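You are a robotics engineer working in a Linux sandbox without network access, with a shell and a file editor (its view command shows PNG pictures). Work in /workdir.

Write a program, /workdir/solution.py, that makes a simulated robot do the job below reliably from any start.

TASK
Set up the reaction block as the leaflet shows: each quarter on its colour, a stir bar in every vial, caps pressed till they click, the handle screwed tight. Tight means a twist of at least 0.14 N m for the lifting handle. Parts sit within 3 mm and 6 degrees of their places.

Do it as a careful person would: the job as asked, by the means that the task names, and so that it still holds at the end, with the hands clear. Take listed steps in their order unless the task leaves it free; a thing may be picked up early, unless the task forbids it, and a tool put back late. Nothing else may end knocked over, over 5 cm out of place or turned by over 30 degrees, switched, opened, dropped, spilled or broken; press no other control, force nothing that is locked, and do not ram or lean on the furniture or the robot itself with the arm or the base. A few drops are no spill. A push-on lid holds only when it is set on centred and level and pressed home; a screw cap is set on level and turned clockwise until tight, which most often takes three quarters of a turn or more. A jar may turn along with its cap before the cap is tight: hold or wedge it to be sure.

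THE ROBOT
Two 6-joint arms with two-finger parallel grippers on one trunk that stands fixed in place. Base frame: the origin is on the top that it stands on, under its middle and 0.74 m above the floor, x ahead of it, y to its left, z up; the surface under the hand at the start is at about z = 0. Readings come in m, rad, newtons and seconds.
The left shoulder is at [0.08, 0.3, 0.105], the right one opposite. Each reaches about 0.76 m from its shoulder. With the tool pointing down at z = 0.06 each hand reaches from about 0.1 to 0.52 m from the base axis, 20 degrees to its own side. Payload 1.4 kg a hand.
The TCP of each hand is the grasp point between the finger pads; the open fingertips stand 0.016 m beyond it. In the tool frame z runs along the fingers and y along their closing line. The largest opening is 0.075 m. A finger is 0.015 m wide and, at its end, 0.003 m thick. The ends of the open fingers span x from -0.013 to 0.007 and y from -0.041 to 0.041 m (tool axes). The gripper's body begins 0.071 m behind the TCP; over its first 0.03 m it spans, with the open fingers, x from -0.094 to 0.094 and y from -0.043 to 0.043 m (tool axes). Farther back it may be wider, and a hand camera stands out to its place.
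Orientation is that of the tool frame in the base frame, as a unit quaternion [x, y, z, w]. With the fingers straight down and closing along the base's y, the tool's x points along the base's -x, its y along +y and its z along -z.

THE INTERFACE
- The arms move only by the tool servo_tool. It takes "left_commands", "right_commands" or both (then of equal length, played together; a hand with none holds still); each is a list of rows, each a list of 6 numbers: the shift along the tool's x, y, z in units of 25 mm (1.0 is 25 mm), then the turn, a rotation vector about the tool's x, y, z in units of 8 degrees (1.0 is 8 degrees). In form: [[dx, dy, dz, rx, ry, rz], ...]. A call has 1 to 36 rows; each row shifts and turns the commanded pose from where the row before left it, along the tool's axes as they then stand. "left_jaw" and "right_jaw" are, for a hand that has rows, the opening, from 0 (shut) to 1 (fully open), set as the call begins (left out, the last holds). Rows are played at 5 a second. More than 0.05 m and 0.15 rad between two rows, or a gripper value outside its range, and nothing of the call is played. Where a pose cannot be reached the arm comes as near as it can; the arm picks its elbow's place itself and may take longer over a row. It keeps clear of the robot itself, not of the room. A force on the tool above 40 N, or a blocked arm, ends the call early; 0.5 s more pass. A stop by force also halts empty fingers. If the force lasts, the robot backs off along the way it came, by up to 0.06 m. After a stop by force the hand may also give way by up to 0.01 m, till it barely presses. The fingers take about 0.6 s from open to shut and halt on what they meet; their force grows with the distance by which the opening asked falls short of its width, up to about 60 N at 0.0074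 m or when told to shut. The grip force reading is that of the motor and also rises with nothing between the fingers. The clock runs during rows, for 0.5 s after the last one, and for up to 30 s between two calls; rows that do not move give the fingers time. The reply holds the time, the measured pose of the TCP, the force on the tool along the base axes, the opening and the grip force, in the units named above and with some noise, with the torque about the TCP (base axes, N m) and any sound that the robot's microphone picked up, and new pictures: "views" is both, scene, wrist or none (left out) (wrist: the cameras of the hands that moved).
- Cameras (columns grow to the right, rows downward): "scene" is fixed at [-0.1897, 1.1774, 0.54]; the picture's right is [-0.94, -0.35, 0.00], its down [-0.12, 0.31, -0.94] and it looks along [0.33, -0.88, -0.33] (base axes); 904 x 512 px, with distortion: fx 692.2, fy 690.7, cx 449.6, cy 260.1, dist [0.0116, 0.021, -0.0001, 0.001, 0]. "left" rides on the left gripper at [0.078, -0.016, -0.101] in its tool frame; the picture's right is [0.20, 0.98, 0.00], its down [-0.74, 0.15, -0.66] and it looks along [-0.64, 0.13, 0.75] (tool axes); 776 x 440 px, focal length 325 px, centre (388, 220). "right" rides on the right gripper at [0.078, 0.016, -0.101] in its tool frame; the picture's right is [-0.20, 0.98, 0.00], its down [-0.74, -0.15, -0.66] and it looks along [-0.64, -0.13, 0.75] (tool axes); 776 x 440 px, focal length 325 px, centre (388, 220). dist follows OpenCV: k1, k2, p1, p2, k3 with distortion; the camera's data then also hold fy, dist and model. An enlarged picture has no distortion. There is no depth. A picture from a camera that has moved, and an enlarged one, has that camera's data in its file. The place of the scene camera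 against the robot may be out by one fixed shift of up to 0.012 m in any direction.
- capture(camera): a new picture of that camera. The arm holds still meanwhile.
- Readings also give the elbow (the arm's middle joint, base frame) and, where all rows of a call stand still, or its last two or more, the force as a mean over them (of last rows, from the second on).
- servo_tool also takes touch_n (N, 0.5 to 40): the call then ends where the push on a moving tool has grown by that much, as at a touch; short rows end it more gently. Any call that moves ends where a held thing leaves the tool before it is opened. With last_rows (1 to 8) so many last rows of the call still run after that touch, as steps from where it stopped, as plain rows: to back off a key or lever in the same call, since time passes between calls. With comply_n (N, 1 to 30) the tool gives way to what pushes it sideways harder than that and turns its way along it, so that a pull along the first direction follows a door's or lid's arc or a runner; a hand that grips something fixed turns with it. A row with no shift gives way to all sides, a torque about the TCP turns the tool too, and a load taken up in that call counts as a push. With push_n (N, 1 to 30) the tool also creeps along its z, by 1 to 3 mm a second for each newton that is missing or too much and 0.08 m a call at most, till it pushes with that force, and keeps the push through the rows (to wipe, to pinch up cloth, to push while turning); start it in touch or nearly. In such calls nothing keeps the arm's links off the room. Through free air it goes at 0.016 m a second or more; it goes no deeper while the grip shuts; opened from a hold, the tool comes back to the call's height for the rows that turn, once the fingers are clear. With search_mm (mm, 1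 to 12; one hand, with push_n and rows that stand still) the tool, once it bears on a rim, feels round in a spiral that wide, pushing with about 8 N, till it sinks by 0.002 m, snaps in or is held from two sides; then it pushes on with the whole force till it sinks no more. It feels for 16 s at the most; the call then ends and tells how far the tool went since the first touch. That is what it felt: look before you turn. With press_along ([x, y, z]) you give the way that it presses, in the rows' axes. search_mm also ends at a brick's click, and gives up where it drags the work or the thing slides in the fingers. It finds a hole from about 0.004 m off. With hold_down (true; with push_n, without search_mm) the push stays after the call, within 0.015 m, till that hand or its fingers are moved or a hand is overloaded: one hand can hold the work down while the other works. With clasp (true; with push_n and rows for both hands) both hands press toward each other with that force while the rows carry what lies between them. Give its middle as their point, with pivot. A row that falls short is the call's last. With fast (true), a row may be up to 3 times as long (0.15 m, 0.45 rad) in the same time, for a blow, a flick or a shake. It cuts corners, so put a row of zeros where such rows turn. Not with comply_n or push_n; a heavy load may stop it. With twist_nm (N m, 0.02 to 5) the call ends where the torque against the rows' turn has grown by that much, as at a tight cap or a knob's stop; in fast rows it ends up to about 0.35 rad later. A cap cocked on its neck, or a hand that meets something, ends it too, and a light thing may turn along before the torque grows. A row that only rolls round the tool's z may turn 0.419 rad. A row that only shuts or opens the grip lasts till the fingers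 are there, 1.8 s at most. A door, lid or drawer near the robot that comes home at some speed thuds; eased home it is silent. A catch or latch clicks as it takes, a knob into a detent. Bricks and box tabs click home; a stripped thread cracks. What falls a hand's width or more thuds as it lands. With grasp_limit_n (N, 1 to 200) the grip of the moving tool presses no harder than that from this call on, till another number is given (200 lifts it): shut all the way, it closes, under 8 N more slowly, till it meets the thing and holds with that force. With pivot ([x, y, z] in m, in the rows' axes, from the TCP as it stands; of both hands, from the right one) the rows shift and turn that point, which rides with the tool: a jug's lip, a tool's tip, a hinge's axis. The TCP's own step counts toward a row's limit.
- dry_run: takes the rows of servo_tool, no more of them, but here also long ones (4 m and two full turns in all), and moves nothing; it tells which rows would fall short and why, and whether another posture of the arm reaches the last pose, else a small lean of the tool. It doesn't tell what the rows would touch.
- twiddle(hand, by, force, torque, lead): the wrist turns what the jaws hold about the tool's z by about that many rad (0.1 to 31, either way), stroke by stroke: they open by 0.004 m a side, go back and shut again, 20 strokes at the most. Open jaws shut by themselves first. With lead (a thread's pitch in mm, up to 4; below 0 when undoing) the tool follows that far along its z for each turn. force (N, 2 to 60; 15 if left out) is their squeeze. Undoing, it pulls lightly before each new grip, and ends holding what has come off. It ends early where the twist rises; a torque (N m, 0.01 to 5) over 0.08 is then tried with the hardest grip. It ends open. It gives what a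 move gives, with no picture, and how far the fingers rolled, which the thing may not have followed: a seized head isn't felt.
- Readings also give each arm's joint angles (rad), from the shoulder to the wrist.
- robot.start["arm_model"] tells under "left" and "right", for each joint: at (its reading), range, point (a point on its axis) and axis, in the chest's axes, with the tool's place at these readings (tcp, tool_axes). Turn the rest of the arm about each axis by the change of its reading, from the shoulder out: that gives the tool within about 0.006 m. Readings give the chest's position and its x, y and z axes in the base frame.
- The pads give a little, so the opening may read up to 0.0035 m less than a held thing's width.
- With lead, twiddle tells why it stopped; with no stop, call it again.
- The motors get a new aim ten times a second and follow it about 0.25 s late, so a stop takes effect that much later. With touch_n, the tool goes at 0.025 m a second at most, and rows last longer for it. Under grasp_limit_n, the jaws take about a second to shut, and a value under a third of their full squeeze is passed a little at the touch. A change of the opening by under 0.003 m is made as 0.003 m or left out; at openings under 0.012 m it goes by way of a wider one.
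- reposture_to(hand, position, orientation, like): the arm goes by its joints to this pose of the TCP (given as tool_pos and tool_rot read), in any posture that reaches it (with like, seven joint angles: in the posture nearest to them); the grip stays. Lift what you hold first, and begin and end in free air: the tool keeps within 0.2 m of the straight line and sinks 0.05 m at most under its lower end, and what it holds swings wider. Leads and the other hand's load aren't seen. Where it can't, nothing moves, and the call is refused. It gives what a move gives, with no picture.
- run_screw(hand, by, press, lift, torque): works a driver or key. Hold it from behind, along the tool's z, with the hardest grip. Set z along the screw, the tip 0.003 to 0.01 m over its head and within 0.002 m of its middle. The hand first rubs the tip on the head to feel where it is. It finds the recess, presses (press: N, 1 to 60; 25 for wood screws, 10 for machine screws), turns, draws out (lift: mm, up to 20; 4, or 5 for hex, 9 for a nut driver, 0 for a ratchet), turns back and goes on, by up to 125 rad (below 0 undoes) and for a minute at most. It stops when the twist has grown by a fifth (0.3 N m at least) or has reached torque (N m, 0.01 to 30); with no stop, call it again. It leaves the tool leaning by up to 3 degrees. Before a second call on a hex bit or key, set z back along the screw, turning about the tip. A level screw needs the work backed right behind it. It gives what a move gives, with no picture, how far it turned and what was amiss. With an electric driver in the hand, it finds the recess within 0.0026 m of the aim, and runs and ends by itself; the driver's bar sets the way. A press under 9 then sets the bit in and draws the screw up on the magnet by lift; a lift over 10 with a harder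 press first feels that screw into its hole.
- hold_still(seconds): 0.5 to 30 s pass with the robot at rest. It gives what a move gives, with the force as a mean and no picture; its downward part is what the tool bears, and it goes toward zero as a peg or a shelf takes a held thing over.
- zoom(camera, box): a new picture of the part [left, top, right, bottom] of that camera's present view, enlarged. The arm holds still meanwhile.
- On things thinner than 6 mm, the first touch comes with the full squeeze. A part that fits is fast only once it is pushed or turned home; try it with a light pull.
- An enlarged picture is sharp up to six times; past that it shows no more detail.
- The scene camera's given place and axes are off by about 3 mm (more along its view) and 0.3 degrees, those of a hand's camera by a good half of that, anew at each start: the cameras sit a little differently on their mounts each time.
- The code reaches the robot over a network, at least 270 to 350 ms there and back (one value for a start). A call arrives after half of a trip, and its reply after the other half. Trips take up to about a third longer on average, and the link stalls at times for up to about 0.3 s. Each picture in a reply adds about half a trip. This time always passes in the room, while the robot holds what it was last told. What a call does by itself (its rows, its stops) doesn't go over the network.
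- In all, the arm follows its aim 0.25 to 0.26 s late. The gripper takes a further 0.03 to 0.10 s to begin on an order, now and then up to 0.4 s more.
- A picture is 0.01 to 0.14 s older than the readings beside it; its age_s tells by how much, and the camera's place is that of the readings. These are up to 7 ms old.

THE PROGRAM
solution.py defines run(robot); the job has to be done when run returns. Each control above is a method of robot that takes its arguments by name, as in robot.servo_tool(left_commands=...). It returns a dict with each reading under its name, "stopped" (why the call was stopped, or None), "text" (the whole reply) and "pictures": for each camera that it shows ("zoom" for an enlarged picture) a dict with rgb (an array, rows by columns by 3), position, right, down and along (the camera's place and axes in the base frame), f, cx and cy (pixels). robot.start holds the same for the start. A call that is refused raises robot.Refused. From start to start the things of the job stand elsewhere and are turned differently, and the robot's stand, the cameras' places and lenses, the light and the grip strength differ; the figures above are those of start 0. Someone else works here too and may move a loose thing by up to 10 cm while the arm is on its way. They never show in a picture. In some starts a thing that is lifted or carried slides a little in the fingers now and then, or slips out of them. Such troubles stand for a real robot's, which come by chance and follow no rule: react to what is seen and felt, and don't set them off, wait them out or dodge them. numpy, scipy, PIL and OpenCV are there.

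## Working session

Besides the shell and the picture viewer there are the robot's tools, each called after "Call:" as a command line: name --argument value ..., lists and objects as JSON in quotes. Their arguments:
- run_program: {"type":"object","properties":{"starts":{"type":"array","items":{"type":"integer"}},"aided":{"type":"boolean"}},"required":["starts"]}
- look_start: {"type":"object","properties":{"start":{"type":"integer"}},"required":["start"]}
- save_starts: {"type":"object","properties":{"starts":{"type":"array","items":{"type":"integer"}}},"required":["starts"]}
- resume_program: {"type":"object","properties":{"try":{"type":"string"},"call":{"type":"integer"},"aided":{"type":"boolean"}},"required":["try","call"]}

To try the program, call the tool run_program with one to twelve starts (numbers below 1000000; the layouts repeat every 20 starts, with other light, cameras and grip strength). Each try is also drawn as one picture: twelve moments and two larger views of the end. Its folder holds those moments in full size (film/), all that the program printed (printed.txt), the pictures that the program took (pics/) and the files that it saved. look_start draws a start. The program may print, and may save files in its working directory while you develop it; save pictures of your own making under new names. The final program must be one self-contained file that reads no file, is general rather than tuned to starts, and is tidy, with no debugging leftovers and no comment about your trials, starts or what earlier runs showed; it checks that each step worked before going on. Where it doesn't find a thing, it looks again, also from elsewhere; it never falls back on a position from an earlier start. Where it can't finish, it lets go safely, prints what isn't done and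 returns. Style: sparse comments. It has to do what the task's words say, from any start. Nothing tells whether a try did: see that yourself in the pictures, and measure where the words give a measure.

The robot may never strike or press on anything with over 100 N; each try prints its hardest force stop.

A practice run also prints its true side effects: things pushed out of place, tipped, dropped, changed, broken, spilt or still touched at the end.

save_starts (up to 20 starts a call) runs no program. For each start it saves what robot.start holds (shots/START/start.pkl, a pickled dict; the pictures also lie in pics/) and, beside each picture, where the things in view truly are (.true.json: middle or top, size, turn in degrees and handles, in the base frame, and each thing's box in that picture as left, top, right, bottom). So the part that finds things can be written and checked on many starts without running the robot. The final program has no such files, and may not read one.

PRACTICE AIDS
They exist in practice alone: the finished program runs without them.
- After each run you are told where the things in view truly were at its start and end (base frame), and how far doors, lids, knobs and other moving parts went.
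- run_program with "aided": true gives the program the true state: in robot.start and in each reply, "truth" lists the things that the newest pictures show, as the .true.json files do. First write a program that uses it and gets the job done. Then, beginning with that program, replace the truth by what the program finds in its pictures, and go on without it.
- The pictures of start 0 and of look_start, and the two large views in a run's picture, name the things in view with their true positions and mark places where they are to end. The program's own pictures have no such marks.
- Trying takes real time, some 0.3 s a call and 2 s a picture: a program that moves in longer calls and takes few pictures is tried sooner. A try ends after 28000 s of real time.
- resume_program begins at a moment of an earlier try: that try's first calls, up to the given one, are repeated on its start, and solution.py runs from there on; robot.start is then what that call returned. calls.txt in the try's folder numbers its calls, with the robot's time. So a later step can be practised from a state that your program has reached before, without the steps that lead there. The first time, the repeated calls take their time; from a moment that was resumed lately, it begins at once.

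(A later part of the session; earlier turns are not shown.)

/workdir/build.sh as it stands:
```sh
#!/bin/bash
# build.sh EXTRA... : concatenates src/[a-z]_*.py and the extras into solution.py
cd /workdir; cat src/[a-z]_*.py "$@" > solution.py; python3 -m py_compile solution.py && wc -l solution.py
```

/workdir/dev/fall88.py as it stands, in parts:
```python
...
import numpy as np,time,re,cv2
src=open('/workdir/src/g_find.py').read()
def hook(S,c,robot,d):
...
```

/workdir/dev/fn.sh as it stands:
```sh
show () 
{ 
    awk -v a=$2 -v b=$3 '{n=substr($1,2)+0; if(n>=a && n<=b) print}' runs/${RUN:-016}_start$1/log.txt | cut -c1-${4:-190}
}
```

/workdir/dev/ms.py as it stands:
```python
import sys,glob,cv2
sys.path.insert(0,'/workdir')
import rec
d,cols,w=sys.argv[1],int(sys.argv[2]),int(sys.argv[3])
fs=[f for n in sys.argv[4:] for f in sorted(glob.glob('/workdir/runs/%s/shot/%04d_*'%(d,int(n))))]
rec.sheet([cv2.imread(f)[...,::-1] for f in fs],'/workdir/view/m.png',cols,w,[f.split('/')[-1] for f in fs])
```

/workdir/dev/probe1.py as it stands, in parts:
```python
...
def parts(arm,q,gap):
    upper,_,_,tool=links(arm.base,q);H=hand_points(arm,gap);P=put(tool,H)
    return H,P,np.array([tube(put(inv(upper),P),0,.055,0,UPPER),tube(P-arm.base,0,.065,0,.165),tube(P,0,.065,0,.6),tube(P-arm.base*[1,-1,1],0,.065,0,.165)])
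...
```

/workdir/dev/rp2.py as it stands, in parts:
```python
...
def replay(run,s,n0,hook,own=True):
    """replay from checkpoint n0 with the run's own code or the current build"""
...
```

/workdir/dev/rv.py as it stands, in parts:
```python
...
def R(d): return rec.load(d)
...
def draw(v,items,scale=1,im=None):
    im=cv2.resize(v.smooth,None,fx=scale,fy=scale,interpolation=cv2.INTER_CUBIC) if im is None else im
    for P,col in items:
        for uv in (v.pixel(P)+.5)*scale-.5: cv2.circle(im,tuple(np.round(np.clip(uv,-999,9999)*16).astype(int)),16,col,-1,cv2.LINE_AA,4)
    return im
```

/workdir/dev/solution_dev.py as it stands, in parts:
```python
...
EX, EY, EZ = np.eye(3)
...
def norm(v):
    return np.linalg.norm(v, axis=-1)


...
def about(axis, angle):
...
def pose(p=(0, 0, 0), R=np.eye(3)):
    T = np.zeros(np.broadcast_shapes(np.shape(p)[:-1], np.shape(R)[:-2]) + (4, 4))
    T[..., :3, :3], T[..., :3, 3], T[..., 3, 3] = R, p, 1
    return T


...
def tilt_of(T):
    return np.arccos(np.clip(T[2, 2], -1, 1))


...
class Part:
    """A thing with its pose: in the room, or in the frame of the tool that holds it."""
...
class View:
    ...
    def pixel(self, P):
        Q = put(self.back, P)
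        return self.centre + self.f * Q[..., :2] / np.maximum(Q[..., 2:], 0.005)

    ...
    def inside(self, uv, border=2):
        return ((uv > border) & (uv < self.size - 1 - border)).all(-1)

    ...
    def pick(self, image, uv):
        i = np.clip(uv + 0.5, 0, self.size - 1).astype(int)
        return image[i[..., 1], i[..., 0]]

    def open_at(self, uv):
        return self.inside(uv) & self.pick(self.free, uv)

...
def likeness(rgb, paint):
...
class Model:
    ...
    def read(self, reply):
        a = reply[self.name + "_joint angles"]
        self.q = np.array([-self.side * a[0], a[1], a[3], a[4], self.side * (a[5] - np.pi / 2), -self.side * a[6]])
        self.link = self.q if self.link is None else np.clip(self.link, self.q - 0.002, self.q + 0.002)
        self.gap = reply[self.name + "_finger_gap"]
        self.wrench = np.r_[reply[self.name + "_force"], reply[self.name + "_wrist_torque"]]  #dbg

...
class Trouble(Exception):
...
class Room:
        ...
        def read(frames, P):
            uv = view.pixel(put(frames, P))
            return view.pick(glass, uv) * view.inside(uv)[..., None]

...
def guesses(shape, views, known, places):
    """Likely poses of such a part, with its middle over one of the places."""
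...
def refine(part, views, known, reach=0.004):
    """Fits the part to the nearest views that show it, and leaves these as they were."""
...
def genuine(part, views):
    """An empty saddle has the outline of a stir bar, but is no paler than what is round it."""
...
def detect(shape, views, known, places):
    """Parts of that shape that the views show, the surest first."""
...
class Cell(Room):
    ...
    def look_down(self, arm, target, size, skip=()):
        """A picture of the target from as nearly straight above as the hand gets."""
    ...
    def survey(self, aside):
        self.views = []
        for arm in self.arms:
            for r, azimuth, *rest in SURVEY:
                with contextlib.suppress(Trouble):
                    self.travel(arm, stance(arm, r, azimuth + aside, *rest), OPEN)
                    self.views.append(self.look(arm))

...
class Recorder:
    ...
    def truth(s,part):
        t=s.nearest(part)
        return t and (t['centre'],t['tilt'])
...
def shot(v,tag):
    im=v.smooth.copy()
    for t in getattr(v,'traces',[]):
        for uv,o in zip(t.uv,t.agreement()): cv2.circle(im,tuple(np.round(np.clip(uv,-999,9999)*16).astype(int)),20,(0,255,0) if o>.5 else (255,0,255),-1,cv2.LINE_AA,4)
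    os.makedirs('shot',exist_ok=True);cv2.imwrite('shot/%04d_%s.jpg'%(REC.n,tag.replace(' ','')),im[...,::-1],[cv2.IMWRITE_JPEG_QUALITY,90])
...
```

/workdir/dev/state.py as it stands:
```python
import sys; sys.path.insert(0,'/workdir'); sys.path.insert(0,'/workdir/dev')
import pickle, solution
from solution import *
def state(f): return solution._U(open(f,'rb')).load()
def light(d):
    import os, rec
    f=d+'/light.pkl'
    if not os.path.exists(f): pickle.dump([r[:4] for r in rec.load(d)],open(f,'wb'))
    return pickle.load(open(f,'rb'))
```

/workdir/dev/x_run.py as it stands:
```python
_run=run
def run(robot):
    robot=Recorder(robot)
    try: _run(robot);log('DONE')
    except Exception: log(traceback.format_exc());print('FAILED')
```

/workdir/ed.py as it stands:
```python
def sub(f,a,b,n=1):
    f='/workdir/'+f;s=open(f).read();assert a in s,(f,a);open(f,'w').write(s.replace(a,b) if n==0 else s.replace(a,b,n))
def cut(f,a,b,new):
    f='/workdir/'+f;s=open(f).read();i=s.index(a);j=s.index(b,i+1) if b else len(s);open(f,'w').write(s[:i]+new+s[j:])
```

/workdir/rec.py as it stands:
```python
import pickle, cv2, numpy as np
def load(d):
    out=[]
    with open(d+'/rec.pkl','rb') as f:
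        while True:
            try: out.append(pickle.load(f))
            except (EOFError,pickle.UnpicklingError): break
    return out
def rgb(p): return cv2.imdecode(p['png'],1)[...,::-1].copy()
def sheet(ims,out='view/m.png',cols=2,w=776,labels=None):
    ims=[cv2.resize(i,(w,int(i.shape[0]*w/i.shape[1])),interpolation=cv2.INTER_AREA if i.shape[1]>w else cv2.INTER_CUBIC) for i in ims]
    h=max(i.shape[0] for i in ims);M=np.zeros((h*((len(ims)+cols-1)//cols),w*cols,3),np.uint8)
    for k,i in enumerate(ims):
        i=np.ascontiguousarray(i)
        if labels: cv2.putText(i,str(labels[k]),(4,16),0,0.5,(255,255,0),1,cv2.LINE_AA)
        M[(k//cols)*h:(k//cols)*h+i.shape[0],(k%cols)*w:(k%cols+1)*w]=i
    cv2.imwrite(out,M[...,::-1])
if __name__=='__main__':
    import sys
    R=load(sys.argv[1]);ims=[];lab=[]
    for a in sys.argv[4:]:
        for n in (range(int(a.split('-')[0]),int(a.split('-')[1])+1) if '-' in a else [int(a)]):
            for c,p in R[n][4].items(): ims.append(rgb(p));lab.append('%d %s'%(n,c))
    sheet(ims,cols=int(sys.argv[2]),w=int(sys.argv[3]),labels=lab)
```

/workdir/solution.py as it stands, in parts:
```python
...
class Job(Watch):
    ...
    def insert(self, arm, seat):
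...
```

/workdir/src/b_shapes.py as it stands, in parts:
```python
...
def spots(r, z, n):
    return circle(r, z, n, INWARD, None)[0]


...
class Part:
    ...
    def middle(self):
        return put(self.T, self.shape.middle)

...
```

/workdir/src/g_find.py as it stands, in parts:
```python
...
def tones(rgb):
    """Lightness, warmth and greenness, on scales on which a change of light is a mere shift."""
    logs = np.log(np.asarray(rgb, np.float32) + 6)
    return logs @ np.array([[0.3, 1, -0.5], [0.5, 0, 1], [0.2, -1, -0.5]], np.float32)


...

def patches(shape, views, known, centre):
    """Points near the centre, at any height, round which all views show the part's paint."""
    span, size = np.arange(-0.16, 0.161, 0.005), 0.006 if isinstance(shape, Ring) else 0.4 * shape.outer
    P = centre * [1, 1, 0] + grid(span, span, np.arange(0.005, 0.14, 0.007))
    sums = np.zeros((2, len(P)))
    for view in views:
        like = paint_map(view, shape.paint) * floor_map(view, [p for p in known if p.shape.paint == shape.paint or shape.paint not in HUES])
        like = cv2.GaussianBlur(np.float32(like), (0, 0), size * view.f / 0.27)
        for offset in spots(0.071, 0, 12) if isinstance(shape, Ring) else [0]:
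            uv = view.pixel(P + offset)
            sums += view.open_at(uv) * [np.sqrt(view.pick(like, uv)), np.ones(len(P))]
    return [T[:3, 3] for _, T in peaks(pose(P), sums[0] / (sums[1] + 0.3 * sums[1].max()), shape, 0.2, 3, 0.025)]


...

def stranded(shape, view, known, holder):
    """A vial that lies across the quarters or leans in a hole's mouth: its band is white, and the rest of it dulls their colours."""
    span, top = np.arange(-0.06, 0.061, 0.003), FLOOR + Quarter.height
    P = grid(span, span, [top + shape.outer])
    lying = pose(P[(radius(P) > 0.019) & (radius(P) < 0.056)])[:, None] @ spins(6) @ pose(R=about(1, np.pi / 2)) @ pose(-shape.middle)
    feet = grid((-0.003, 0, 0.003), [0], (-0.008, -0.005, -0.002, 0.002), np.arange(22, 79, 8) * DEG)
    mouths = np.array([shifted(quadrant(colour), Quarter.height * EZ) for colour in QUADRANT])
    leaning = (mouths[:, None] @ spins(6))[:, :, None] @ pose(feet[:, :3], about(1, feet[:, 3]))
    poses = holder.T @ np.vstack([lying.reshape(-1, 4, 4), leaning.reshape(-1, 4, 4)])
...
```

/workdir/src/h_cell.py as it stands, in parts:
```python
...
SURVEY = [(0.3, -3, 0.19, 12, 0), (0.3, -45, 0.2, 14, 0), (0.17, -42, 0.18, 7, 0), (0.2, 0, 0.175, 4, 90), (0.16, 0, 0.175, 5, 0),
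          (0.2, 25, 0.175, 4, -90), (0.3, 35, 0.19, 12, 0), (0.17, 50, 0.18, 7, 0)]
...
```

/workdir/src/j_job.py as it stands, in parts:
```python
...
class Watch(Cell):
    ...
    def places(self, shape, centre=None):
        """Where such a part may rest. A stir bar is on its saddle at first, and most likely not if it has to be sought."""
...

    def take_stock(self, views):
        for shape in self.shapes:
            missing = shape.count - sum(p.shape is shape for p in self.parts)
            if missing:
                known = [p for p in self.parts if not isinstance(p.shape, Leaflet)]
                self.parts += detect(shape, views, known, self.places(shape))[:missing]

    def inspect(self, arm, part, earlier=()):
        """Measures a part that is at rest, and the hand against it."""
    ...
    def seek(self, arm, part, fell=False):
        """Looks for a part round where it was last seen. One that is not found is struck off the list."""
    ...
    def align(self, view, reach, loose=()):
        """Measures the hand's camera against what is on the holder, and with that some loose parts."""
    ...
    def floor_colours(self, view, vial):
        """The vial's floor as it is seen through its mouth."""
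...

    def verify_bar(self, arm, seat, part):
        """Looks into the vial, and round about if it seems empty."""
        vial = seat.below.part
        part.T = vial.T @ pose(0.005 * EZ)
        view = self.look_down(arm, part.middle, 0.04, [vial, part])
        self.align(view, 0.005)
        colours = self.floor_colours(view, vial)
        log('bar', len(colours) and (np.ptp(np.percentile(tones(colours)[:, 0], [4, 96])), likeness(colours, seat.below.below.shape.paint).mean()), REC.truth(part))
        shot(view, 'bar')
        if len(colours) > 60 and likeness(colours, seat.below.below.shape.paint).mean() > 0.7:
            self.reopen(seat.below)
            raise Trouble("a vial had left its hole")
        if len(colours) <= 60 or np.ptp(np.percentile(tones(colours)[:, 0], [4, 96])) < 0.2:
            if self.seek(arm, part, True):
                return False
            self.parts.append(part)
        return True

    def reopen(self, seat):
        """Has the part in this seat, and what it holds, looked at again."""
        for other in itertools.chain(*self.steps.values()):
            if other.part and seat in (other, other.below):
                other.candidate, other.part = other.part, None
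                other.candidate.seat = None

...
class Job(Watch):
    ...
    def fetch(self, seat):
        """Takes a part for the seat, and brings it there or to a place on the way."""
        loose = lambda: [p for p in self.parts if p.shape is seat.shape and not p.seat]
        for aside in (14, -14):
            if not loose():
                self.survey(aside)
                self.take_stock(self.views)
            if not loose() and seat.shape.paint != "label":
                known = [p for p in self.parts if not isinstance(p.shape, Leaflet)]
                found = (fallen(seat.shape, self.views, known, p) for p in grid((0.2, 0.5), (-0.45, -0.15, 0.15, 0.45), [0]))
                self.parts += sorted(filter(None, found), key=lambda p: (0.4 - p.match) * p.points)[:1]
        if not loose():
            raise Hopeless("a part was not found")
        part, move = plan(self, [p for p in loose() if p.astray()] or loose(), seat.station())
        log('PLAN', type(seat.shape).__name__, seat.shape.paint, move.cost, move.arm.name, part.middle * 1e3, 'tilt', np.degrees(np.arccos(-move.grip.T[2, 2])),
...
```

```bash
cd /workdir; source dev/fn.sh; RUN=026 show 143 58 112 150 | grep -vE "align|line up"| head -20; python3 dev/ms.py 026_start143 3 520 69 71 73;  RUN=026 show 121 566 660 160 | grep -vE "align"
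```

```text
[59 167 cpu23] inspect Ring 0.9685 [ 0.056 -0.121  0.008  0.706  0.41  -0.   ] TR [nan nan nan] tilt -1/1
[61 170 cpu23] at grasp [-0.865 -0.131 -0.611] [-0.865 -0.131 -0.611] [ 0.8   0.    1.3  -0.01  0.03  0.08]
[62 172 cpu23] gap 0.008 0.0093
[64 177 cpu23] STOPPED stopped in row 6 (left hand): the held thing left the tool; the commanded pose is now the measured one
[64 177 cpu23] LOST Ring [393.491 298.17  136.264]
[69 184 cpu24] seek 0 None None
[71 188 cpu27] seek 1 None None
[73 194 cpu31] seek 2 None None
[106 266 cpu104] PLAN Ring white 1.854 left [385.557 328.817  38.811] tilt 7.5  [288.849  69.51   67.089]
[109 302 cpu104] inspect Ring 0.9732 [ 0.629 -1.425 -1.238 -0.482  3.23  -0.004] TR [nan nan nan] tilt -1/14
[111 304 cpu104] inspect Ring 0.9762 [-0.269  0.015 -0.1    0.406  1.247 -0.   ] TR [nan nan nan] tilt -1/14
[568 1264 cpu143] PLAN Cap orange 3.5261 right [ 285.339 -298.622    6.478] tilt 45.0  [378.368  87.765 127.18 ]
[571 1279 cpu143] inspect Cap 0.8683 [-0.984  0.306  1.559 -8.02   3.722  0.367] TR [nan nan nan] tilt -1/20
[573 1283 cpu143] at grasp [ 0.48  -1.002  0.976] [ 0.48  -1.002  0.976] [ 0.6   1.4   1.1  -0.07  0.02 -0.07]
[574 1285 cpu143] gap 0.0322 0.0338
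[577 1294 cpu144] SLID? 0.8462 [  2.832   0.489 -12.634 -10.062 295.386  15.513]
[577 1294 cpu144] held 0.8462 14 [  2.832   0.489 -12.634 -10.062 295.386  15.513] TR [nan nan nan] tilt -1/24
[577 1294 cpu144] TROUBLE the part slid in the fingers
[579 1297 cpu145] held 0.7609 43 [-0.464  0.275  0.806 -1.088 -1.801  2.705] TR [nan nan nan] tilt -1/21
[582 1302 cpu145] held 0.6694 45 [-0.212 -0.307  0.351 -1.232  2.084  1.484] TR [nan nan nan] tilt -1/1
[582 1302 cpu145] line up 0 [-0.351  1.624  1.368] [ 0.228  0.158 -0.063]
[584 1304 cpu146] SLID? 0.6245 [ 0.368  0.297 -0.577 -0.423 -0.012  1.412]
[584 1304 cpu146] held 0.6245 51 [ 0.368  0.297 -0.577 -0.423 -0.012  1.412] TR [nan nan nan] tilt -1/1
[584 1304 cpu146] line up 1 [-0.924 -0.778 -2.294] [ 0.343 -0.651  0.185]
[588 1310 cpu146] sink 0.0 [1.159 1.115 6.881] [ 9.1   4.5   3.6  -0.08  0.03  0.01]
[590 1314 cpu146] sink 0.0 [-0.678  2.818  6.441] [ 6.3   0.8   5.3  -0.14  0.02  0.02]
[592 1320 cpu146] lowered 0.0063
[593 1321 cpu146] TROUBLE a part caught on its seat
[595 1324 cpu146] in hand 0.718 43 TR [nan nan nan] tilt -1/0
[598 1328 cpu147] SLID? 0.6504 [ 0.418  0.114 -0.694 -0.698 -3.786  1.523]
[598 1328 cpu147] held 0.6504 52 [ 0.418  0.114 -0.694 -0.698 -3.786  1.523] TR [nan nan nan] tilt -1/1
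[598 1328 cpu147] line up 0 [ 0.436 -0.823 -1.358] [-0.364 -0.277  0.146]
[599 1328 cpu148] SLID? 0.6215 [ 0.04  -0.066 -0.054 -0.081  0.31   0.049]
[599 1328 cpu148] held 0.6215 52 [ 0.04  -0.066 -0.054 -0.081  0.31   0.049] TR [nan nan nan] tilt -1/1
[599 1328 cpu148] line up 1 [ 0.388 -0.719  0.628] [-0.352 -0.268  0.171]
[605 1338 cpu148] sink 0.0 [0.492 1.628 6.587] [ 5.6   2.3   3.9  -0.11 -0.02 -0.01]
[607 1342 cpu148] sink 0.0 [0.523 0.316 6.501] [ 5.2   2.1   2.3  -0.13  0.07  0.  ]
[609 1348 cpu148] lowered 0.0052
[610 1349 cpu148] TROUBLE a part caught on its seat
[612 1351 cpu149] SLID? 0.6545 [-0.206 -0.004  0.355 -0.101  2.211  0.152]
[612 1351 cpu149] in hand 0.6545 43 TR [nan nan nan] tilt -1/1
[615 1357 cpu150] SLID? 0.6041 [-0.143 -0.179  0.149  0.67  -1.078 -1.642]
[615 1357 cpu150] held 0.6041 49 [-0.143 -0.179  0.149  0.67  -1.078 -1.642] TR [nan nan nan] tilt -1/1
[615 1357 cpu150] line up 0 [ 3.517 -1.832 -1.74 ] [ 0.323  0.395 -0.235]
[617 1359 cpu150] SLID? 0.6535 [ 0.102 -0.196 -0.066  0.056  1.086 -0.546]
[617 1359 cpu150] held 0.6535 45 [ 0.102 -0.196 -0.066  0.056  1.086 -0.546] TR [nan nan nan] tilt -1/1
[617 1359 cpu150] line up 1 [ 1.088 -0.425  2.039] [0.2   0.202 0.038]
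[619 1363 cpu150] sink 0.0 [0.253 1.477 6.545] [ 3.9   2.2   4.4  -0.07  0.08  0.03]
[621 1367 cpu150] sink 0.0 [0.698 1.77  5.647] [-0.7   0.2   4.   -0.12  0.01 -0.08]
[623 1371 cpu150] lowered 0.007
[624 1373 cpu150] TROUBLE a part caught on its seat
[626 1375 cpu151] in hand 0.6704 43 TR [nan nan nan] tilt -1/1
[626 1375 cpu151] TROUBLE a part did not go in
[628 1380 cpu152] in hand 0.9161 45 TR [nan nan nan] tilt -1/45
[631 1385 cpu152] put down 0.003 [1.949 1.381 1.79 ] [ 1.7   0.1   3.8  -0.12  0.06  0.  ]
[632 1386 cpu152] put down 0.006 [2.31  1.695 4.851] [ 0.2   1.8   6.2  -0.03  0.05 -0.06]
[639 1399 cpu155] follow holder [np.float64(0.79), np.float64(0.72)] [  1.06   -0.033   0.      0.581 -13.79   -0.552]
[639 1399 cpu155] TROUBLE the holder was not where it had been
[640 1399 cpu155] verify [-0.793  0.024  0.027] [ 0.894 -0.177] [np.float64(1.01)] 103 None
[642 1404 cpu156] floor points 209 8.3644
[642 1404 cpu156] bar (np.float64(0.47422658920288097), np.float32(0.0)) None
[642 1404 cpu159] PLAN Cap orange 2.3764 left [337.617 -62.383  11.8  ] tilt 15.0  [376.533  89.53  127.528]
[645 1419 cpu160] inspect Cap 0.8437 [ 2.615  5.423 -5.517  0.041 20.472  0.07 ] TR [nan nan nan] tilt -1/1
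[647 1422 cpu160] inspect Cap 0.8731 [0.493 0.025 0.654 0.675 1.723 0.267] TR [nan nan nan] tilt -1/1
[649 1426 cpu160] at grasp [0.112 0.25  0.817] [0.112 0.25  0.817] [-0.7  -1.3   1.3   0.08  0.04  0.  ]
[650 1428 cpu160] gap 0.0326 0.0338
[655 1436 cpu161] held 0.7963 39 [-1.871  0.184 -2.094 -1.175 -2.337  0.333] TR [nan nan nan] tilt -1/1
[655 1436 cpu161] line up 0 [-0.767  0.281  4.041] [-0.316  0.539 -0.142]
[657 1439 cpu162] held 0.8263 48 [-0.035  0.012 -0.    -1.484 -0.855  0.403] TR [nan nan nan] tilt -1/0
[657 1439 cpu162] line up 1 [-1.465 -0.838  1.826] [-0.093  0.415 -0.08 ]
[659 1441 cpu162] held 0.8525 44 [ 0.061 -0.025 -0.06   1.188  0.273 -0.318] TR [nan nan nan] tilt -1/0
[659 1441 cpu162] line up 2 [-0.67  -0.076 -0.708] [-0.14  -0.008  0.155]
```

View /workdir/view/m.png

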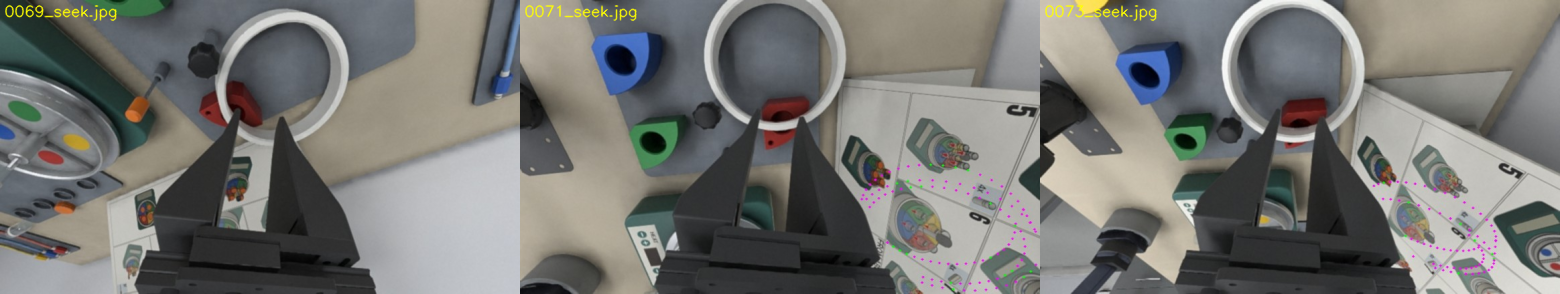

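```bash
cd /workdir; cat dev/rv.py | head -40; grep -n "SURVEY" src/h_cell.py | head -2; grep -n "def way" -A22 src/h_cell.py; ls runs/026_start110/state | head -3; cat > dev/bar110.py <<'E'
import sys,pickle,importlib.util,numpy as np,cv2
sys.path.insert(0,'/workdir');import rec
import solution as S
np.set_printoptions(precision=3,suppress=True)
from rp2 import replay
for run,s,at in (('026',110,(.292,.006)),):
    def hook(S,c,robot,d):
        print(len(c.views))
        raise SystemExit
    replay(run,s,54,hook,False)
E
sed -n 1,55p src/dbg.py | grep -n "def checkpoint" -A14
```

```text
from state import *
import rec,glob,functools
solution.log=solution.shot=solution.dump=lambda *a:None
@functools.lru_cache(3)
def R(d): return rec.load(d)
def at(d,n,later=False):
    """job state from the checkpoint before (or after) call n, with the view of call n"""
    fs=sorted(glob.glob(d+'/state/*.pkl'));ks=[int(f[-8:-4]) for f in fs]
    k=min(k for k in ks if k>=n) if later else max(k for k in ks if k<n)
    c=state(fs[ks.index(k)])
    for r in R(d)[max(0,n-25):n+1]:
        if 'left_tool_pos' in r[3]:
            for a in c.arms: a.read(r[3])
    r=R(d)[n];arm=c.arms[r[2]['camera']=='right'];p=dict(next(iter(r[4].values())));p['rgb']=rec.rgb(p)
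    return c,arm,View(p,arm),r[3].get('truth')
def draw(v,items,scale=1,im=None):
    im=cv2.resize(v.smooth,None,fx=scale,fy=scale,interpolation=cv2.INTER_CUBIC) if im is None else im
    for P,col in items:
        for uv in (v.pixel(P)+.5)*scale-.5: cv2.circle(im,tuple(np.round(np.clip(uv,-999,9999)*16).astype(int)),16,col,-1,cv2.LINE_AA,4)
    return im
2:SURVEY = [(0.3, -3, 0.19, 12, 0), (0.3, -45, 0.2, 14, 0), (0.17, -42, 0.18, 7, 0), (0.2, 0, 0.175, 4, 90), (0.16, 0, 0.175, 5, 0),
114:            for r, azimuth, *rest in SURVEY:
32:    def way(self, arm, goal, jaw):
33-        gap = max(arm.gap, jaw or 0)
34-        if arm.leeway(goal) < -0.05 or self.clearance(arm, goal, gap, load_of(arm)) < -0.004:
35-            raise Trouble("a place is out of reach")
36-        for other in self.arms:
37-            if other is not arm and self.stirrer and abs(other.angles - stance(other, *PARK))[0] > 0.3:
38-                self.park(other)
39-        path = self.route(arm, goal, gap)
40-        if path is None:
41-            raise Trouble("no clear way")
42-        return path
43-
44-    def move(self, arm, path, jaw=None):
45-        arm.follow(path, jaw=jaw)
46-        if norm(arm.tool[:3, 3] - forward(arm.base, path[-1])[:3, 3]) > 0.02:
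47-            raise Trouble("the arm fell short")
48-
49-    def withdraw(self, arm):
50-        """Takes the hand a little way into the open."""
51-        arm.follow(self.escape(arm, arm.angles, arm.gap, load_of(arm)), 0.015, free=False)
52-
53-    def travel(self, arm, goal, jaw=None):
54-        self.move(arm, self.way(arm, goal, jaw), jaw)
0054.pkl
0080.pkl
0107.pkl
51:def checkpoint(job):
52-    v,job.views=job.views,[]
53-    os.makedirs('state',exist_ok=True)
54-    with open('state/%04d.pkl'%REC.n,'wb') as f: _P(f).dump(job)
55-    job.views=v
```

```bash
cd /workdir; cat > dev/bar110.py <<'E'
from rv import *
np.set_printoptions(precision=3,suppress=True)
d='/workdir/runs/026_start110'
c=state(d+'/state/0054.pkl')
views=[]
for r in R(d)[:54]:
    if 'left_tool_pos' in r[3]:
        for a in c.arms: a.read(r[3])
    if r[1]=='capture' and len(views)<12:
        arm=c.arms[r[2]['camera']=='right'];p=dict(next(iter(r[4].values())));p['rgb']=rec.rgb(p);v=View(p,arm);views.append(v)
P=np.array([[.292,.006,.018]])
ims=[draw(v,[(P+[[0,0,.03]],(0,255,0))]) for v in views if v.inside(v.pixel(P))[0]]
rec.sheet(ims,'/workdir/view/m.png',3,600,['']*len(ims))
shape=c.steps['stir bars'][0].shape
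known=[p for p in c.parts if not isinstance(p.shape,Leaflet)]
c.level=None
for score,T in guesses(shape,views,known,c.places(shape)):
    p=Part(shape,T);refine(p,views,known);print(round(score,2),p.middle,round(p.match,2),genuine(p,views),shape.least)
print(norm(c.places(shape)[:,:2]-P[0,:2]).min(),[(type(p.shape).__name__,p.middle) for p in known if norm(p.middle-P[0])<.09])
E
cd dev; python3 bar110.py
```

```text
0.66 [ 0.286 -0.202  0.02 ] 0.84 True 1.3
0.59 [0.292 0.005 0.015] 0.45 True 1.3
0.57 [ 0.438 -0.213  0.019] 0.39 True 1.3
0.52 [0.522 0.085 0.017] 0.33 True 1.3
0.51 [0.247 0.664 0.017] 0.4 True 1.3
0.46 [ 0.446 -0.147  0.016] 0.4 True 1.3
0.46 [0.528 0.256 0.014] 0.33 True 1.3
0.44 [0.527 0.284 0.014] 0.3 True 1.3
0.44 [ 0.445 -0.075  0.015] 0.49 False 1.3
0.0019999999999994415 [('Cap', array([ 0.346, -0.049,  0.009])), ('Cap', array([0.336, 0.036, 0.012])), ('Bar', array([ 0.288, -0.062,  0.018]))]
```

View /workdir/view/m.png

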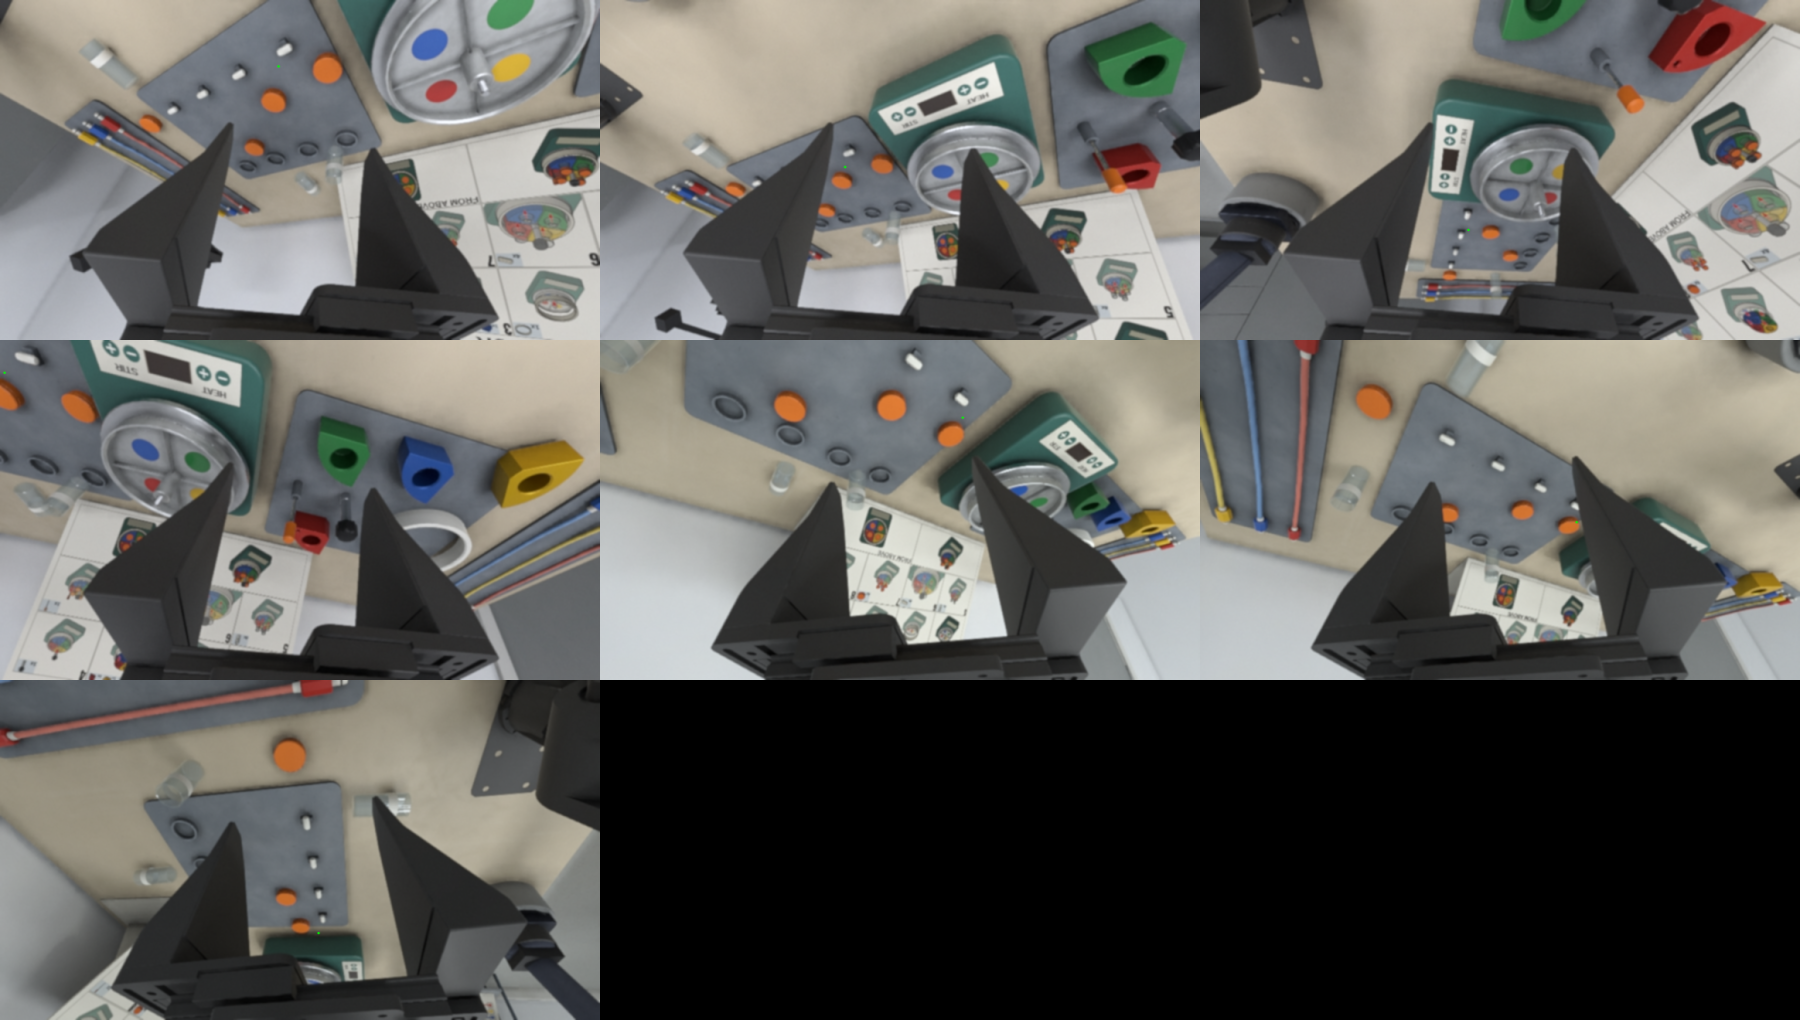

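```bash
cd /workdir; cat > dev/bar110.py <<'E'
from rv import *
import glob,time
np.set_printoptions(precision=3,suppress=True)
for d in sys.argv[1:]:
    d='/workdir/runs/'+d
    f=sorted(glob.glob(d+'/state/*.pkl'))[0]
    c=state(f)
    views=[]
    for r in R(d)[:int(f[-8:-4])]:
        if 'left_tool_pos' in r[3]:
            for a in c.arms: a.read(r[3])
        if r[1]=='capture' and len(views)<12:
            arm=c.arms[r[2]['camera']=='right'];p=dict(next(iter(r[4].values())));p['rgb']=rec.rgb(p);v=View(p,arm);views.append(v)
    c.level=None
    for shape in c.shapes:
        if sum(p.shape is shape for p in c.parts)==shape.count: continue
        known=[p for p in c.parts if not isinstance(p.shape,Leaflet)]
        for name,vs in (('all',views),)+tuple((a.name,[v for v in views if v.arm is a]) for a in c.arms):
            print(d[-12:],type(shape).__name__,name,len(vs),[(p.middle,round(p.score,2),round(p.match,2)) for p in detect(shape,vs,known,c.places(shape))])
    R.cache_clear()
E
cd dev; python3 bar110.py 026_start110 020_start70 020_start55 018_start52 017_start58
```

```text
026_start110 Bar all 12 []
026_start110 Bar left 8 [(array([0.291, 0.007, 0.019]), np.float64(1.53), np.float64(0.82))]
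026_start110 Bar right 4 [(array([0.287, 0.008, 0.016]), np.float64(1.41), np.float64(0.75))]
/020_start70 Bar all 12 [(array([ 0.287, -0.132,  0.017]), np.float64(1.53), np.float64(0.82))]
/020_start70 Bar left 8 [(array([ 0.291, -0.137,  0.015]), np.float64(1.38), np.float64(0.82))]
/020_start70 Bar right 4 [(array([ 0.286, -0.131,  0.015]), np.float64(1.5), np.float64(0.76))]
/020_start55 Bar all 12 []
/020_start55 Bar left 8 []
/020_start55 Bar right 4 []
/018_start52 Handle all 12 [(array([0.39 , 0.25 , 0.039]), np.float64(1.34), np.float64(0.68))]
/018_start52 Handle left 8 [(array([0.39 , 0.25 , 0.039]), np.float64(1.34), np.float64(0.68))]
/018_start52 Handle right 4 []
/017_start58 Vial all 12 []
/017_start58 Vial left 8 [(array([ 0.312, -0.276,  0.032]), np.float64(1.22), np.float64(0.74))]
/017_start58 Vial right 4 [(array([ 0.312, -0.285,  0.029]), np.float64(1.07), np.float64(0.48))]
```

```bash
cd /workdir; sed -n 1,4p src/h_cell.py; cat > dev/fp.py <<'E'
from rv import *
import glob,time
np.set_printoptions(precision=3,suppress=True)
for d in sorted(glob.glob('/workdir/runs/026_*')+glob.glob('/workdir/runs/020_*'))[int(sys.argv[1])::2]:
    f=sorted(glob.glob(d+'/state/*.pkl'))[0]
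    c=state(f)
    views=[]
    for r in R(d)[:int(f[-8:-4])]:
        if 'left_tool_pos' in r[3]:
            for a in c.arms: a.read(r[3])
        if r[1]=='capture' and len(views)<2*len(SURVEY):
            arm=c.arms[r[2]['camera']=='right'];p=dict(next(iter(r[4].values())));p['rgb']=rec.rgb(p);v=View(p,arm);views.append(v)
    c.level=None;out=[]
    for shape in c.shapes:
        known=[p for p in c.parts if not isinstance(p.shape,Leaflet)]
        for name,vs in (('all',views),)+tuple((a.name,[v for v in views if v.arm is a]) for a in c.arms):
            out+=[(type(shape).__name__,shape.paint,name,p.middle,round(p.score,2),round(p.match,2)) for p in detect(shape,vs,known,c.places(shape))]
    print(d[-12:],len(c.parts),out,flush=True)
    R.cache_clear()
E
cd dev; (python3 fp.py 0 > /tmp/fp0.txt 2>&1 & python3 fp.py 1 > /tmp/fp1.txt 2>&1; wait); cat /tmp/fp0.txt /tmp/fp1.txt | sed 's/np.float64//g; s/array//g' | cut -c1-420
```

```text
# Places from which each hand looks over the table: radius, azimuth, height, tilt, roll.
SURVEY = [(0.3, -3, 0.19, 12, 0), (0.3, -45, 0.2, 14, 0), (0.17, -42, 0.18, 7, 0), (0.2, 0, 0.175, 4, 90), (0.16, 0, 0.175, 5, 0),
          (0.2, 25, 0.175, 4, -90), (0.3, 35, 0.19, 12, 0), (0.17, 50, 0.18, 7, 0)]
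PARK = (0.2, 40, 0.21, 18, 0)
/020_start54 21 []
/020_start56 21 []
/020_start60 21 []
/020_start62 21 []
/020_start64 21 []
/020_start70 20 [('Bar', 'label', 'left', ([ 0.291, -0.137,  0.015]), (1.38), (0.82)), ('Bar', 'label', 'right', ([ 0.285, -0.131,  0.015]), (1.58), (0.82))]
026_start110 20 [('Bar', 'label', 'left', ([0.291, 0.007, 0.019]), (1.53), (0.82)), ('Bar', 'label', 'right', ([0.287, 0.008, 0.016]), (1.41), (0.75))]
026_start121 21 []
026_start124 21 []
026_start127 21 []
026_start141 21 []
026_start146 21 []
/020_start55 20 [('Bar', 'label', 'right', ([ 0.183, -0.34 ,  0.014]), (1.55), (0.86))]
/020_start57 21 []
/020_start61 21 []
/020_start63 21 []
/020_start65 21 []
/020_start72 21 []
026_start120 21 [('Bar', 'label', 'all', ([0.318, 0.399, 0.014]), (1.38), (0.65)), ('Bar', 'label', 'left', ([0.318, 0.399, 0.014]), (1.38), (0.65))]
026_start123 21 []
026_start126 21 []
026_start128 21 []
026_start143 21 []
026_start148 21 []
```

```bash
cd /workdir; python3 - <<'E'
import sys
sys.path.insert(0,'/workdir')
from ed import sub,cut
f='src/j_job.py'
sub(f,'''    def take_stock(self, views):
        for shape in self.shapes:
            missing = shape.count - sum(p.shape is shape for p in self.parts)
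            if missing:
                known = [p for p in self.parts if not isinstance(p.shape, Leaflet)]
                self.parts += detect(shape, views, known, self.places(shape))[:missing]
''','''    def take_stock(self, views):
        """Adds the parts that are missing from the list. Where the two hands' pictures disagree, those of one may do."""
        for shape, arms in itertools.product(self.shapes, (self.arms, self.arms[:1], self.arms[1:])):
            missing, chosen = shape.count - sum(p.shape is shape for p in self.parts), [v for v in views if v.arm in arms]
            if missing and chosen:
                known = [p for p in self.parts if not isinstance(p.shape, Leaflet)]
                self.parts += detect(shape, chosen, known, self.places(shape))[:missing]
''')
sub(f,'''        for aside in (14, -14):
            if not loose():
                self.survey(aside)
''','''        wanted = 1 if any(p.seat for p in self.parts if p.shape is seat.shape) else seat.shape.count
        for aside in (14, -14):
            if len(loose()) < wanted:
                self.survey(aside)
''')
s=open(f).read()
a=s.index("    def verify_bar(");b=s.index("    def reopen(")
s=s[:a]+'''    def verify_bar(self, arm, seat, part):
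        """Looks into the vial. If it seems empty, looks with the other hand too, and then round about."""
        vial = seat.below.part
        part.T = vial.T @ pose(0.005 * EZ)
        for hand in sorted(self.arms, key=lambda other: other is not arm):
            try:
                view = self.look_down(hand, part.middle, 0.04, [vial, part])
            except Trouble:
                continue
            self.align(view, 0.005)
            colours = self.floor_colours(view, vial)
            log('bar', len(colours) and (np.ptp(np.percentile(tones(colours)[:, 0], [4, 96])), likeness(colours, seat.below.below.shape.paint).mean()), REC.truth(part))
            shot(view, 'bar')
            if len(colours) > 60 and likeness(colours, seat.below.below.shape.paint).mean() > 0.7:
                self.reopen(seat.below)
                raise Trouble("a vial had left its hole")
            if len(colours) > 60 and np.ptp(np.percentile(tones(colours)[:, 0], [4, 96])) > 0.2:
                return True
        if self.seek(arm, part, True):
            return False
        self.parts.append(part)
        return True

'''+s[b:]
open(f,'w').write(s)
f='src/g_find.py'
sub(f,'''        for offset in spots(0.071, 0, 12) if isinstance(shape, Ring) else [0]:
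            uv = view.pixel(P + offset)
            sums += view.open_at(uv) * [np.sqrt(view.pick(like, uv)), np.ones(len(P))]
''','''        for offset in np.vstack([spots(0.071, 0, 12), spots(0.03, 0, 5)]) if isinstance(shape, Ring) else [0 * EZ]:
            uv, hollow = view.pixel(P + offset), 0 < norm(offset) < 0.05
            sums += view.open_at(uv) * [np.sqrt(view.pick(like, uv)) * (-1.5 if hollow else 1), np.full(len(P), not hollow)]
''')
sub(f,'''    """Points near the centre, at any height, round which all views show the part's paint."""''','''    """Points near the centre, at any height, round which all views show the part's paint. A ring has none in its middle."""''')
E
cat > dev/fall143.py <<'E'
from rp2 import *
import numpy as np,time,re,cv2
src=open('/workdir/src/g_find.py').read()
def hook(S,c,robot,d):
    exec(src[src.index('def patches'):src.index('def stranded')],S.__dict__)
    def log(*a):
        if a[0] in ('seek','PLAN'): print(robot.n,*a,flush=True)
    S.log=log
    S.REC.truth=lambda p:None
    S.tr=lambda *a:''
    old=S.fallen
    def fallen(shape,views,known,centre):
        t=time.time();print('patches',np.round(S.patches(shape,views,known,centre),3));r=old(shape,views,known,centre);print('fallen',time.time()-t,r and (r.middle,r.match,r.points,np.degrees(S.tilt_of(r.T))))
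        return r
    S.fallen=fallen
replay('026',143,54,hook,True)
E
cd dev; python3 fall143.py; grep -l "LOST Ring" ../runs/0*/log.txt; sed -n '/^class Ring/,/def edges/p' ../src/b_shapes.py
```

```text
54 PLAN Ring white 1.7861496015166447 left [371.73418426 425.161504    19.70123266] tilt 7.500000000000012  [288.84881713  69.51004761  67.08875396]
69 seek 0 None None
patches [[0.383 0.328 0.04 ]
 [0.438 0.143 0.11 ]
 [0.423 0.158 0.124]]
fallen 4.540096044540405 (array([0.38556114, 0.3288315 , 0.03806443]), np.float64(0.9772530144953007), 247, np.float64(14.173551295321696))
71 seek 1 (array([0.38556114, 0.3288315 , 0.03806443]), np.float64(14.173551295321696), np.float64(0.98)) None
71 PLAN Ring white 1.8543117275725398 left [385.56113682 328.83150332  38.06442701] tilt 7.500000000000012  [288.84881713  69.51004761  67.08875396]
143 ended 73 AssertionError((73, 'capture', 'hold_still'))
../runs/013_start1/log.txt
../runs/013_start2/log.txt
../runs/015_start0/log.txt
../runs/017_start28/log.txt
../runs/021_start108/log.txt
../runs/026_start143/log.txt
class Ring(Shape):
    inner, outer, height, paint = 0.0666, 0.075, 0.028, "white"
    drop, fall, sway, squeeze, lies = height, 0.012, 5 * DEG, 50, [(12, 0), (24, 0)]

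    def stencil(self):
        return spots(0.071, self.height, 24), np.vstack([spots(0.059, self.height, 16), spots(0.083, self.height, 16)])

    def edges(self, eye):
```

```bash
cd /workdir; python3 - <<'E'
import sys
sys.path.insert(0,'/workdir')
from ed import sub,cut
f='src/j_job.py'
sub(f,'''                view = self.look_down(hand, part.middle, 0.04, [vial, part])
            except''','''                view, arm = self.look_down(hand, part.middle, 0.04, [vial, part]), hand
            except''')
E
./build.sh src/dbg.py dev/x_run.py; grep -E "LOST Ring|seek" runs/017_start28/log.txt runs/021_start108/log.txt | cut -c1-150 | head -8; ls runs/017_start28/state runs/021_start108/state | grep -A1 state; cd dev; sed -e "s/replay('026',143,54,hook,True)/import glob\nfor r,s in (('017',28),('021',108)): replay(r,s,int(sorted(glob.glob(f'\/workdir\/runs\/{r}_start{s}\/state\/*'))[0][-8:-4]),hook,True)/" fall143.py > fallr.py; timeout 400 python3 fallr.py 2>&1 | cut -c1-170 | grep -vE "^[0-9]+ PLAN (Q|H|V|B|C|P)" | head -30
```

```text
2634 solution.py
runs/017_start28/log.txt:[64 174 cpu20] LOST Ring [417.723 514.8    43.705]
runs/017_start28/log.txt:[69 181 cpu20] seek 0 None None
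runs/017_start28/log.txt:[71 184 cpu23] seek 1 (array([0.414, 0.511, 0.018]), np.float64(0.9749176047184567), np.float64(0.97)) None
runs/017_start28/log.txt:[104 239 cpu25] seek 0 (array([0.44 , 0.361, 0.018]), np.float64(1.071069548216063), np.float64(0.93)) None
runs/017_start28/log.txt:[440 994 cpu67] seek 0 (array([ 0.282, -0.115,  0.017]), np.float64(0.30731298975521), np.float64(0.72)) None
runs/017_start28/log.txt:[454 1020 cpu68] seek 0 (array([ 0.259, -0.032,  0.014]), np.float64(0.3572695530038429), np.float64(0.72)) None
runs/017_start28/log.txt:[459 1028 cpu68] seek 0 None None
runs/017_start28/log.txt:[461 1031 cpu69] seek 1 None None
runs/017_start28/state:
0054.pkl
--
runs/021_start108/state:
0054.pkl
54 PLAN Ring white 1.7919123284763259 left [419.35008969 514.49818341  19.09867123] tilt 14.999999999999996  [345.92079425 103.29696471  65.35177576]
69 seek 0 None None
patches [[0.413 0.515 0.019]
 [0.403 0.505 0.04 ]
 [0.578 0.585 0.026]]
fallen 4.987245559692383 (array([0.41439556, 0.5111448 , 0.01779687]), np.float64(0.9760224358126554), 381, np.float64(0.9769449661899133))
71 seek 1 (array([0.41439556, 0.5111448 , 0.01779687]), np.float64(0.9769449661899133), np.float64(0.98)) None
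71 PLAN Ring white 1.7950419087977112 left [414.39555585 511.14479718  17.79687086] tilt 14.999999999999996  [345.92079425 103.29696471  65.35177576]
104 seek 0 (array([0.43990811, 0.3610353 , 0.01802093]), np.float64(1.071069548216063), np.float64(0.93)) None
440 seek 0 (array([ 0.28241704, -0.11540291,  0.0166776 ]), np.float64(0.30731298975521), np.float64(0.72)) None
454 seek 0 (array([ 0.25906494, -0.03166533,  0.01434478]), np.float64(0.3572695530038429), np.float64(0.72)) None
459 seek 0 None None
461 seek 1 None None
463 seek 2 None None
479 seek 0 (array([ 0.20053061, -0.22496157,  0.0138121 ]), np.float64(0.518976444012894), np.float64(0.66)) None
28 ended 662 Hopeless(Trouble('the grip failed'))
54 PLAN Ring white 1.7873216797690596 left [420.25406518 512.35293174  19.85104663] tilt 14.999999999999996  [344.40685786 101.41271689  66.01294573]
71 seek 0 None None
patches [[0.414 0.511 0.019]
 [0.404 0.501 0.04 ]
 [0.579 0.581 0.005]]
fallen 5.293617248535156 (array([0.41566245, 0.50811266, 0.01890994]), np.float64(0.9836773862524778), 377, np.float64(0.9866666571807899))
73 seek 1 (array([0.41566245, 0.50811266, 0.01890994]), np.float64(0.9866666571807899), np.float64(0.98)) None
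73 PLAN Ring white 1.7941887116431336 left [415.66245192 508.1126562   18.90994308] tilt 14.999999999999996  [344.40685786 101.41271689  66.01294573]
108 ended 83 AssertionError((83, 'zoom', 'servo_tool'))
```

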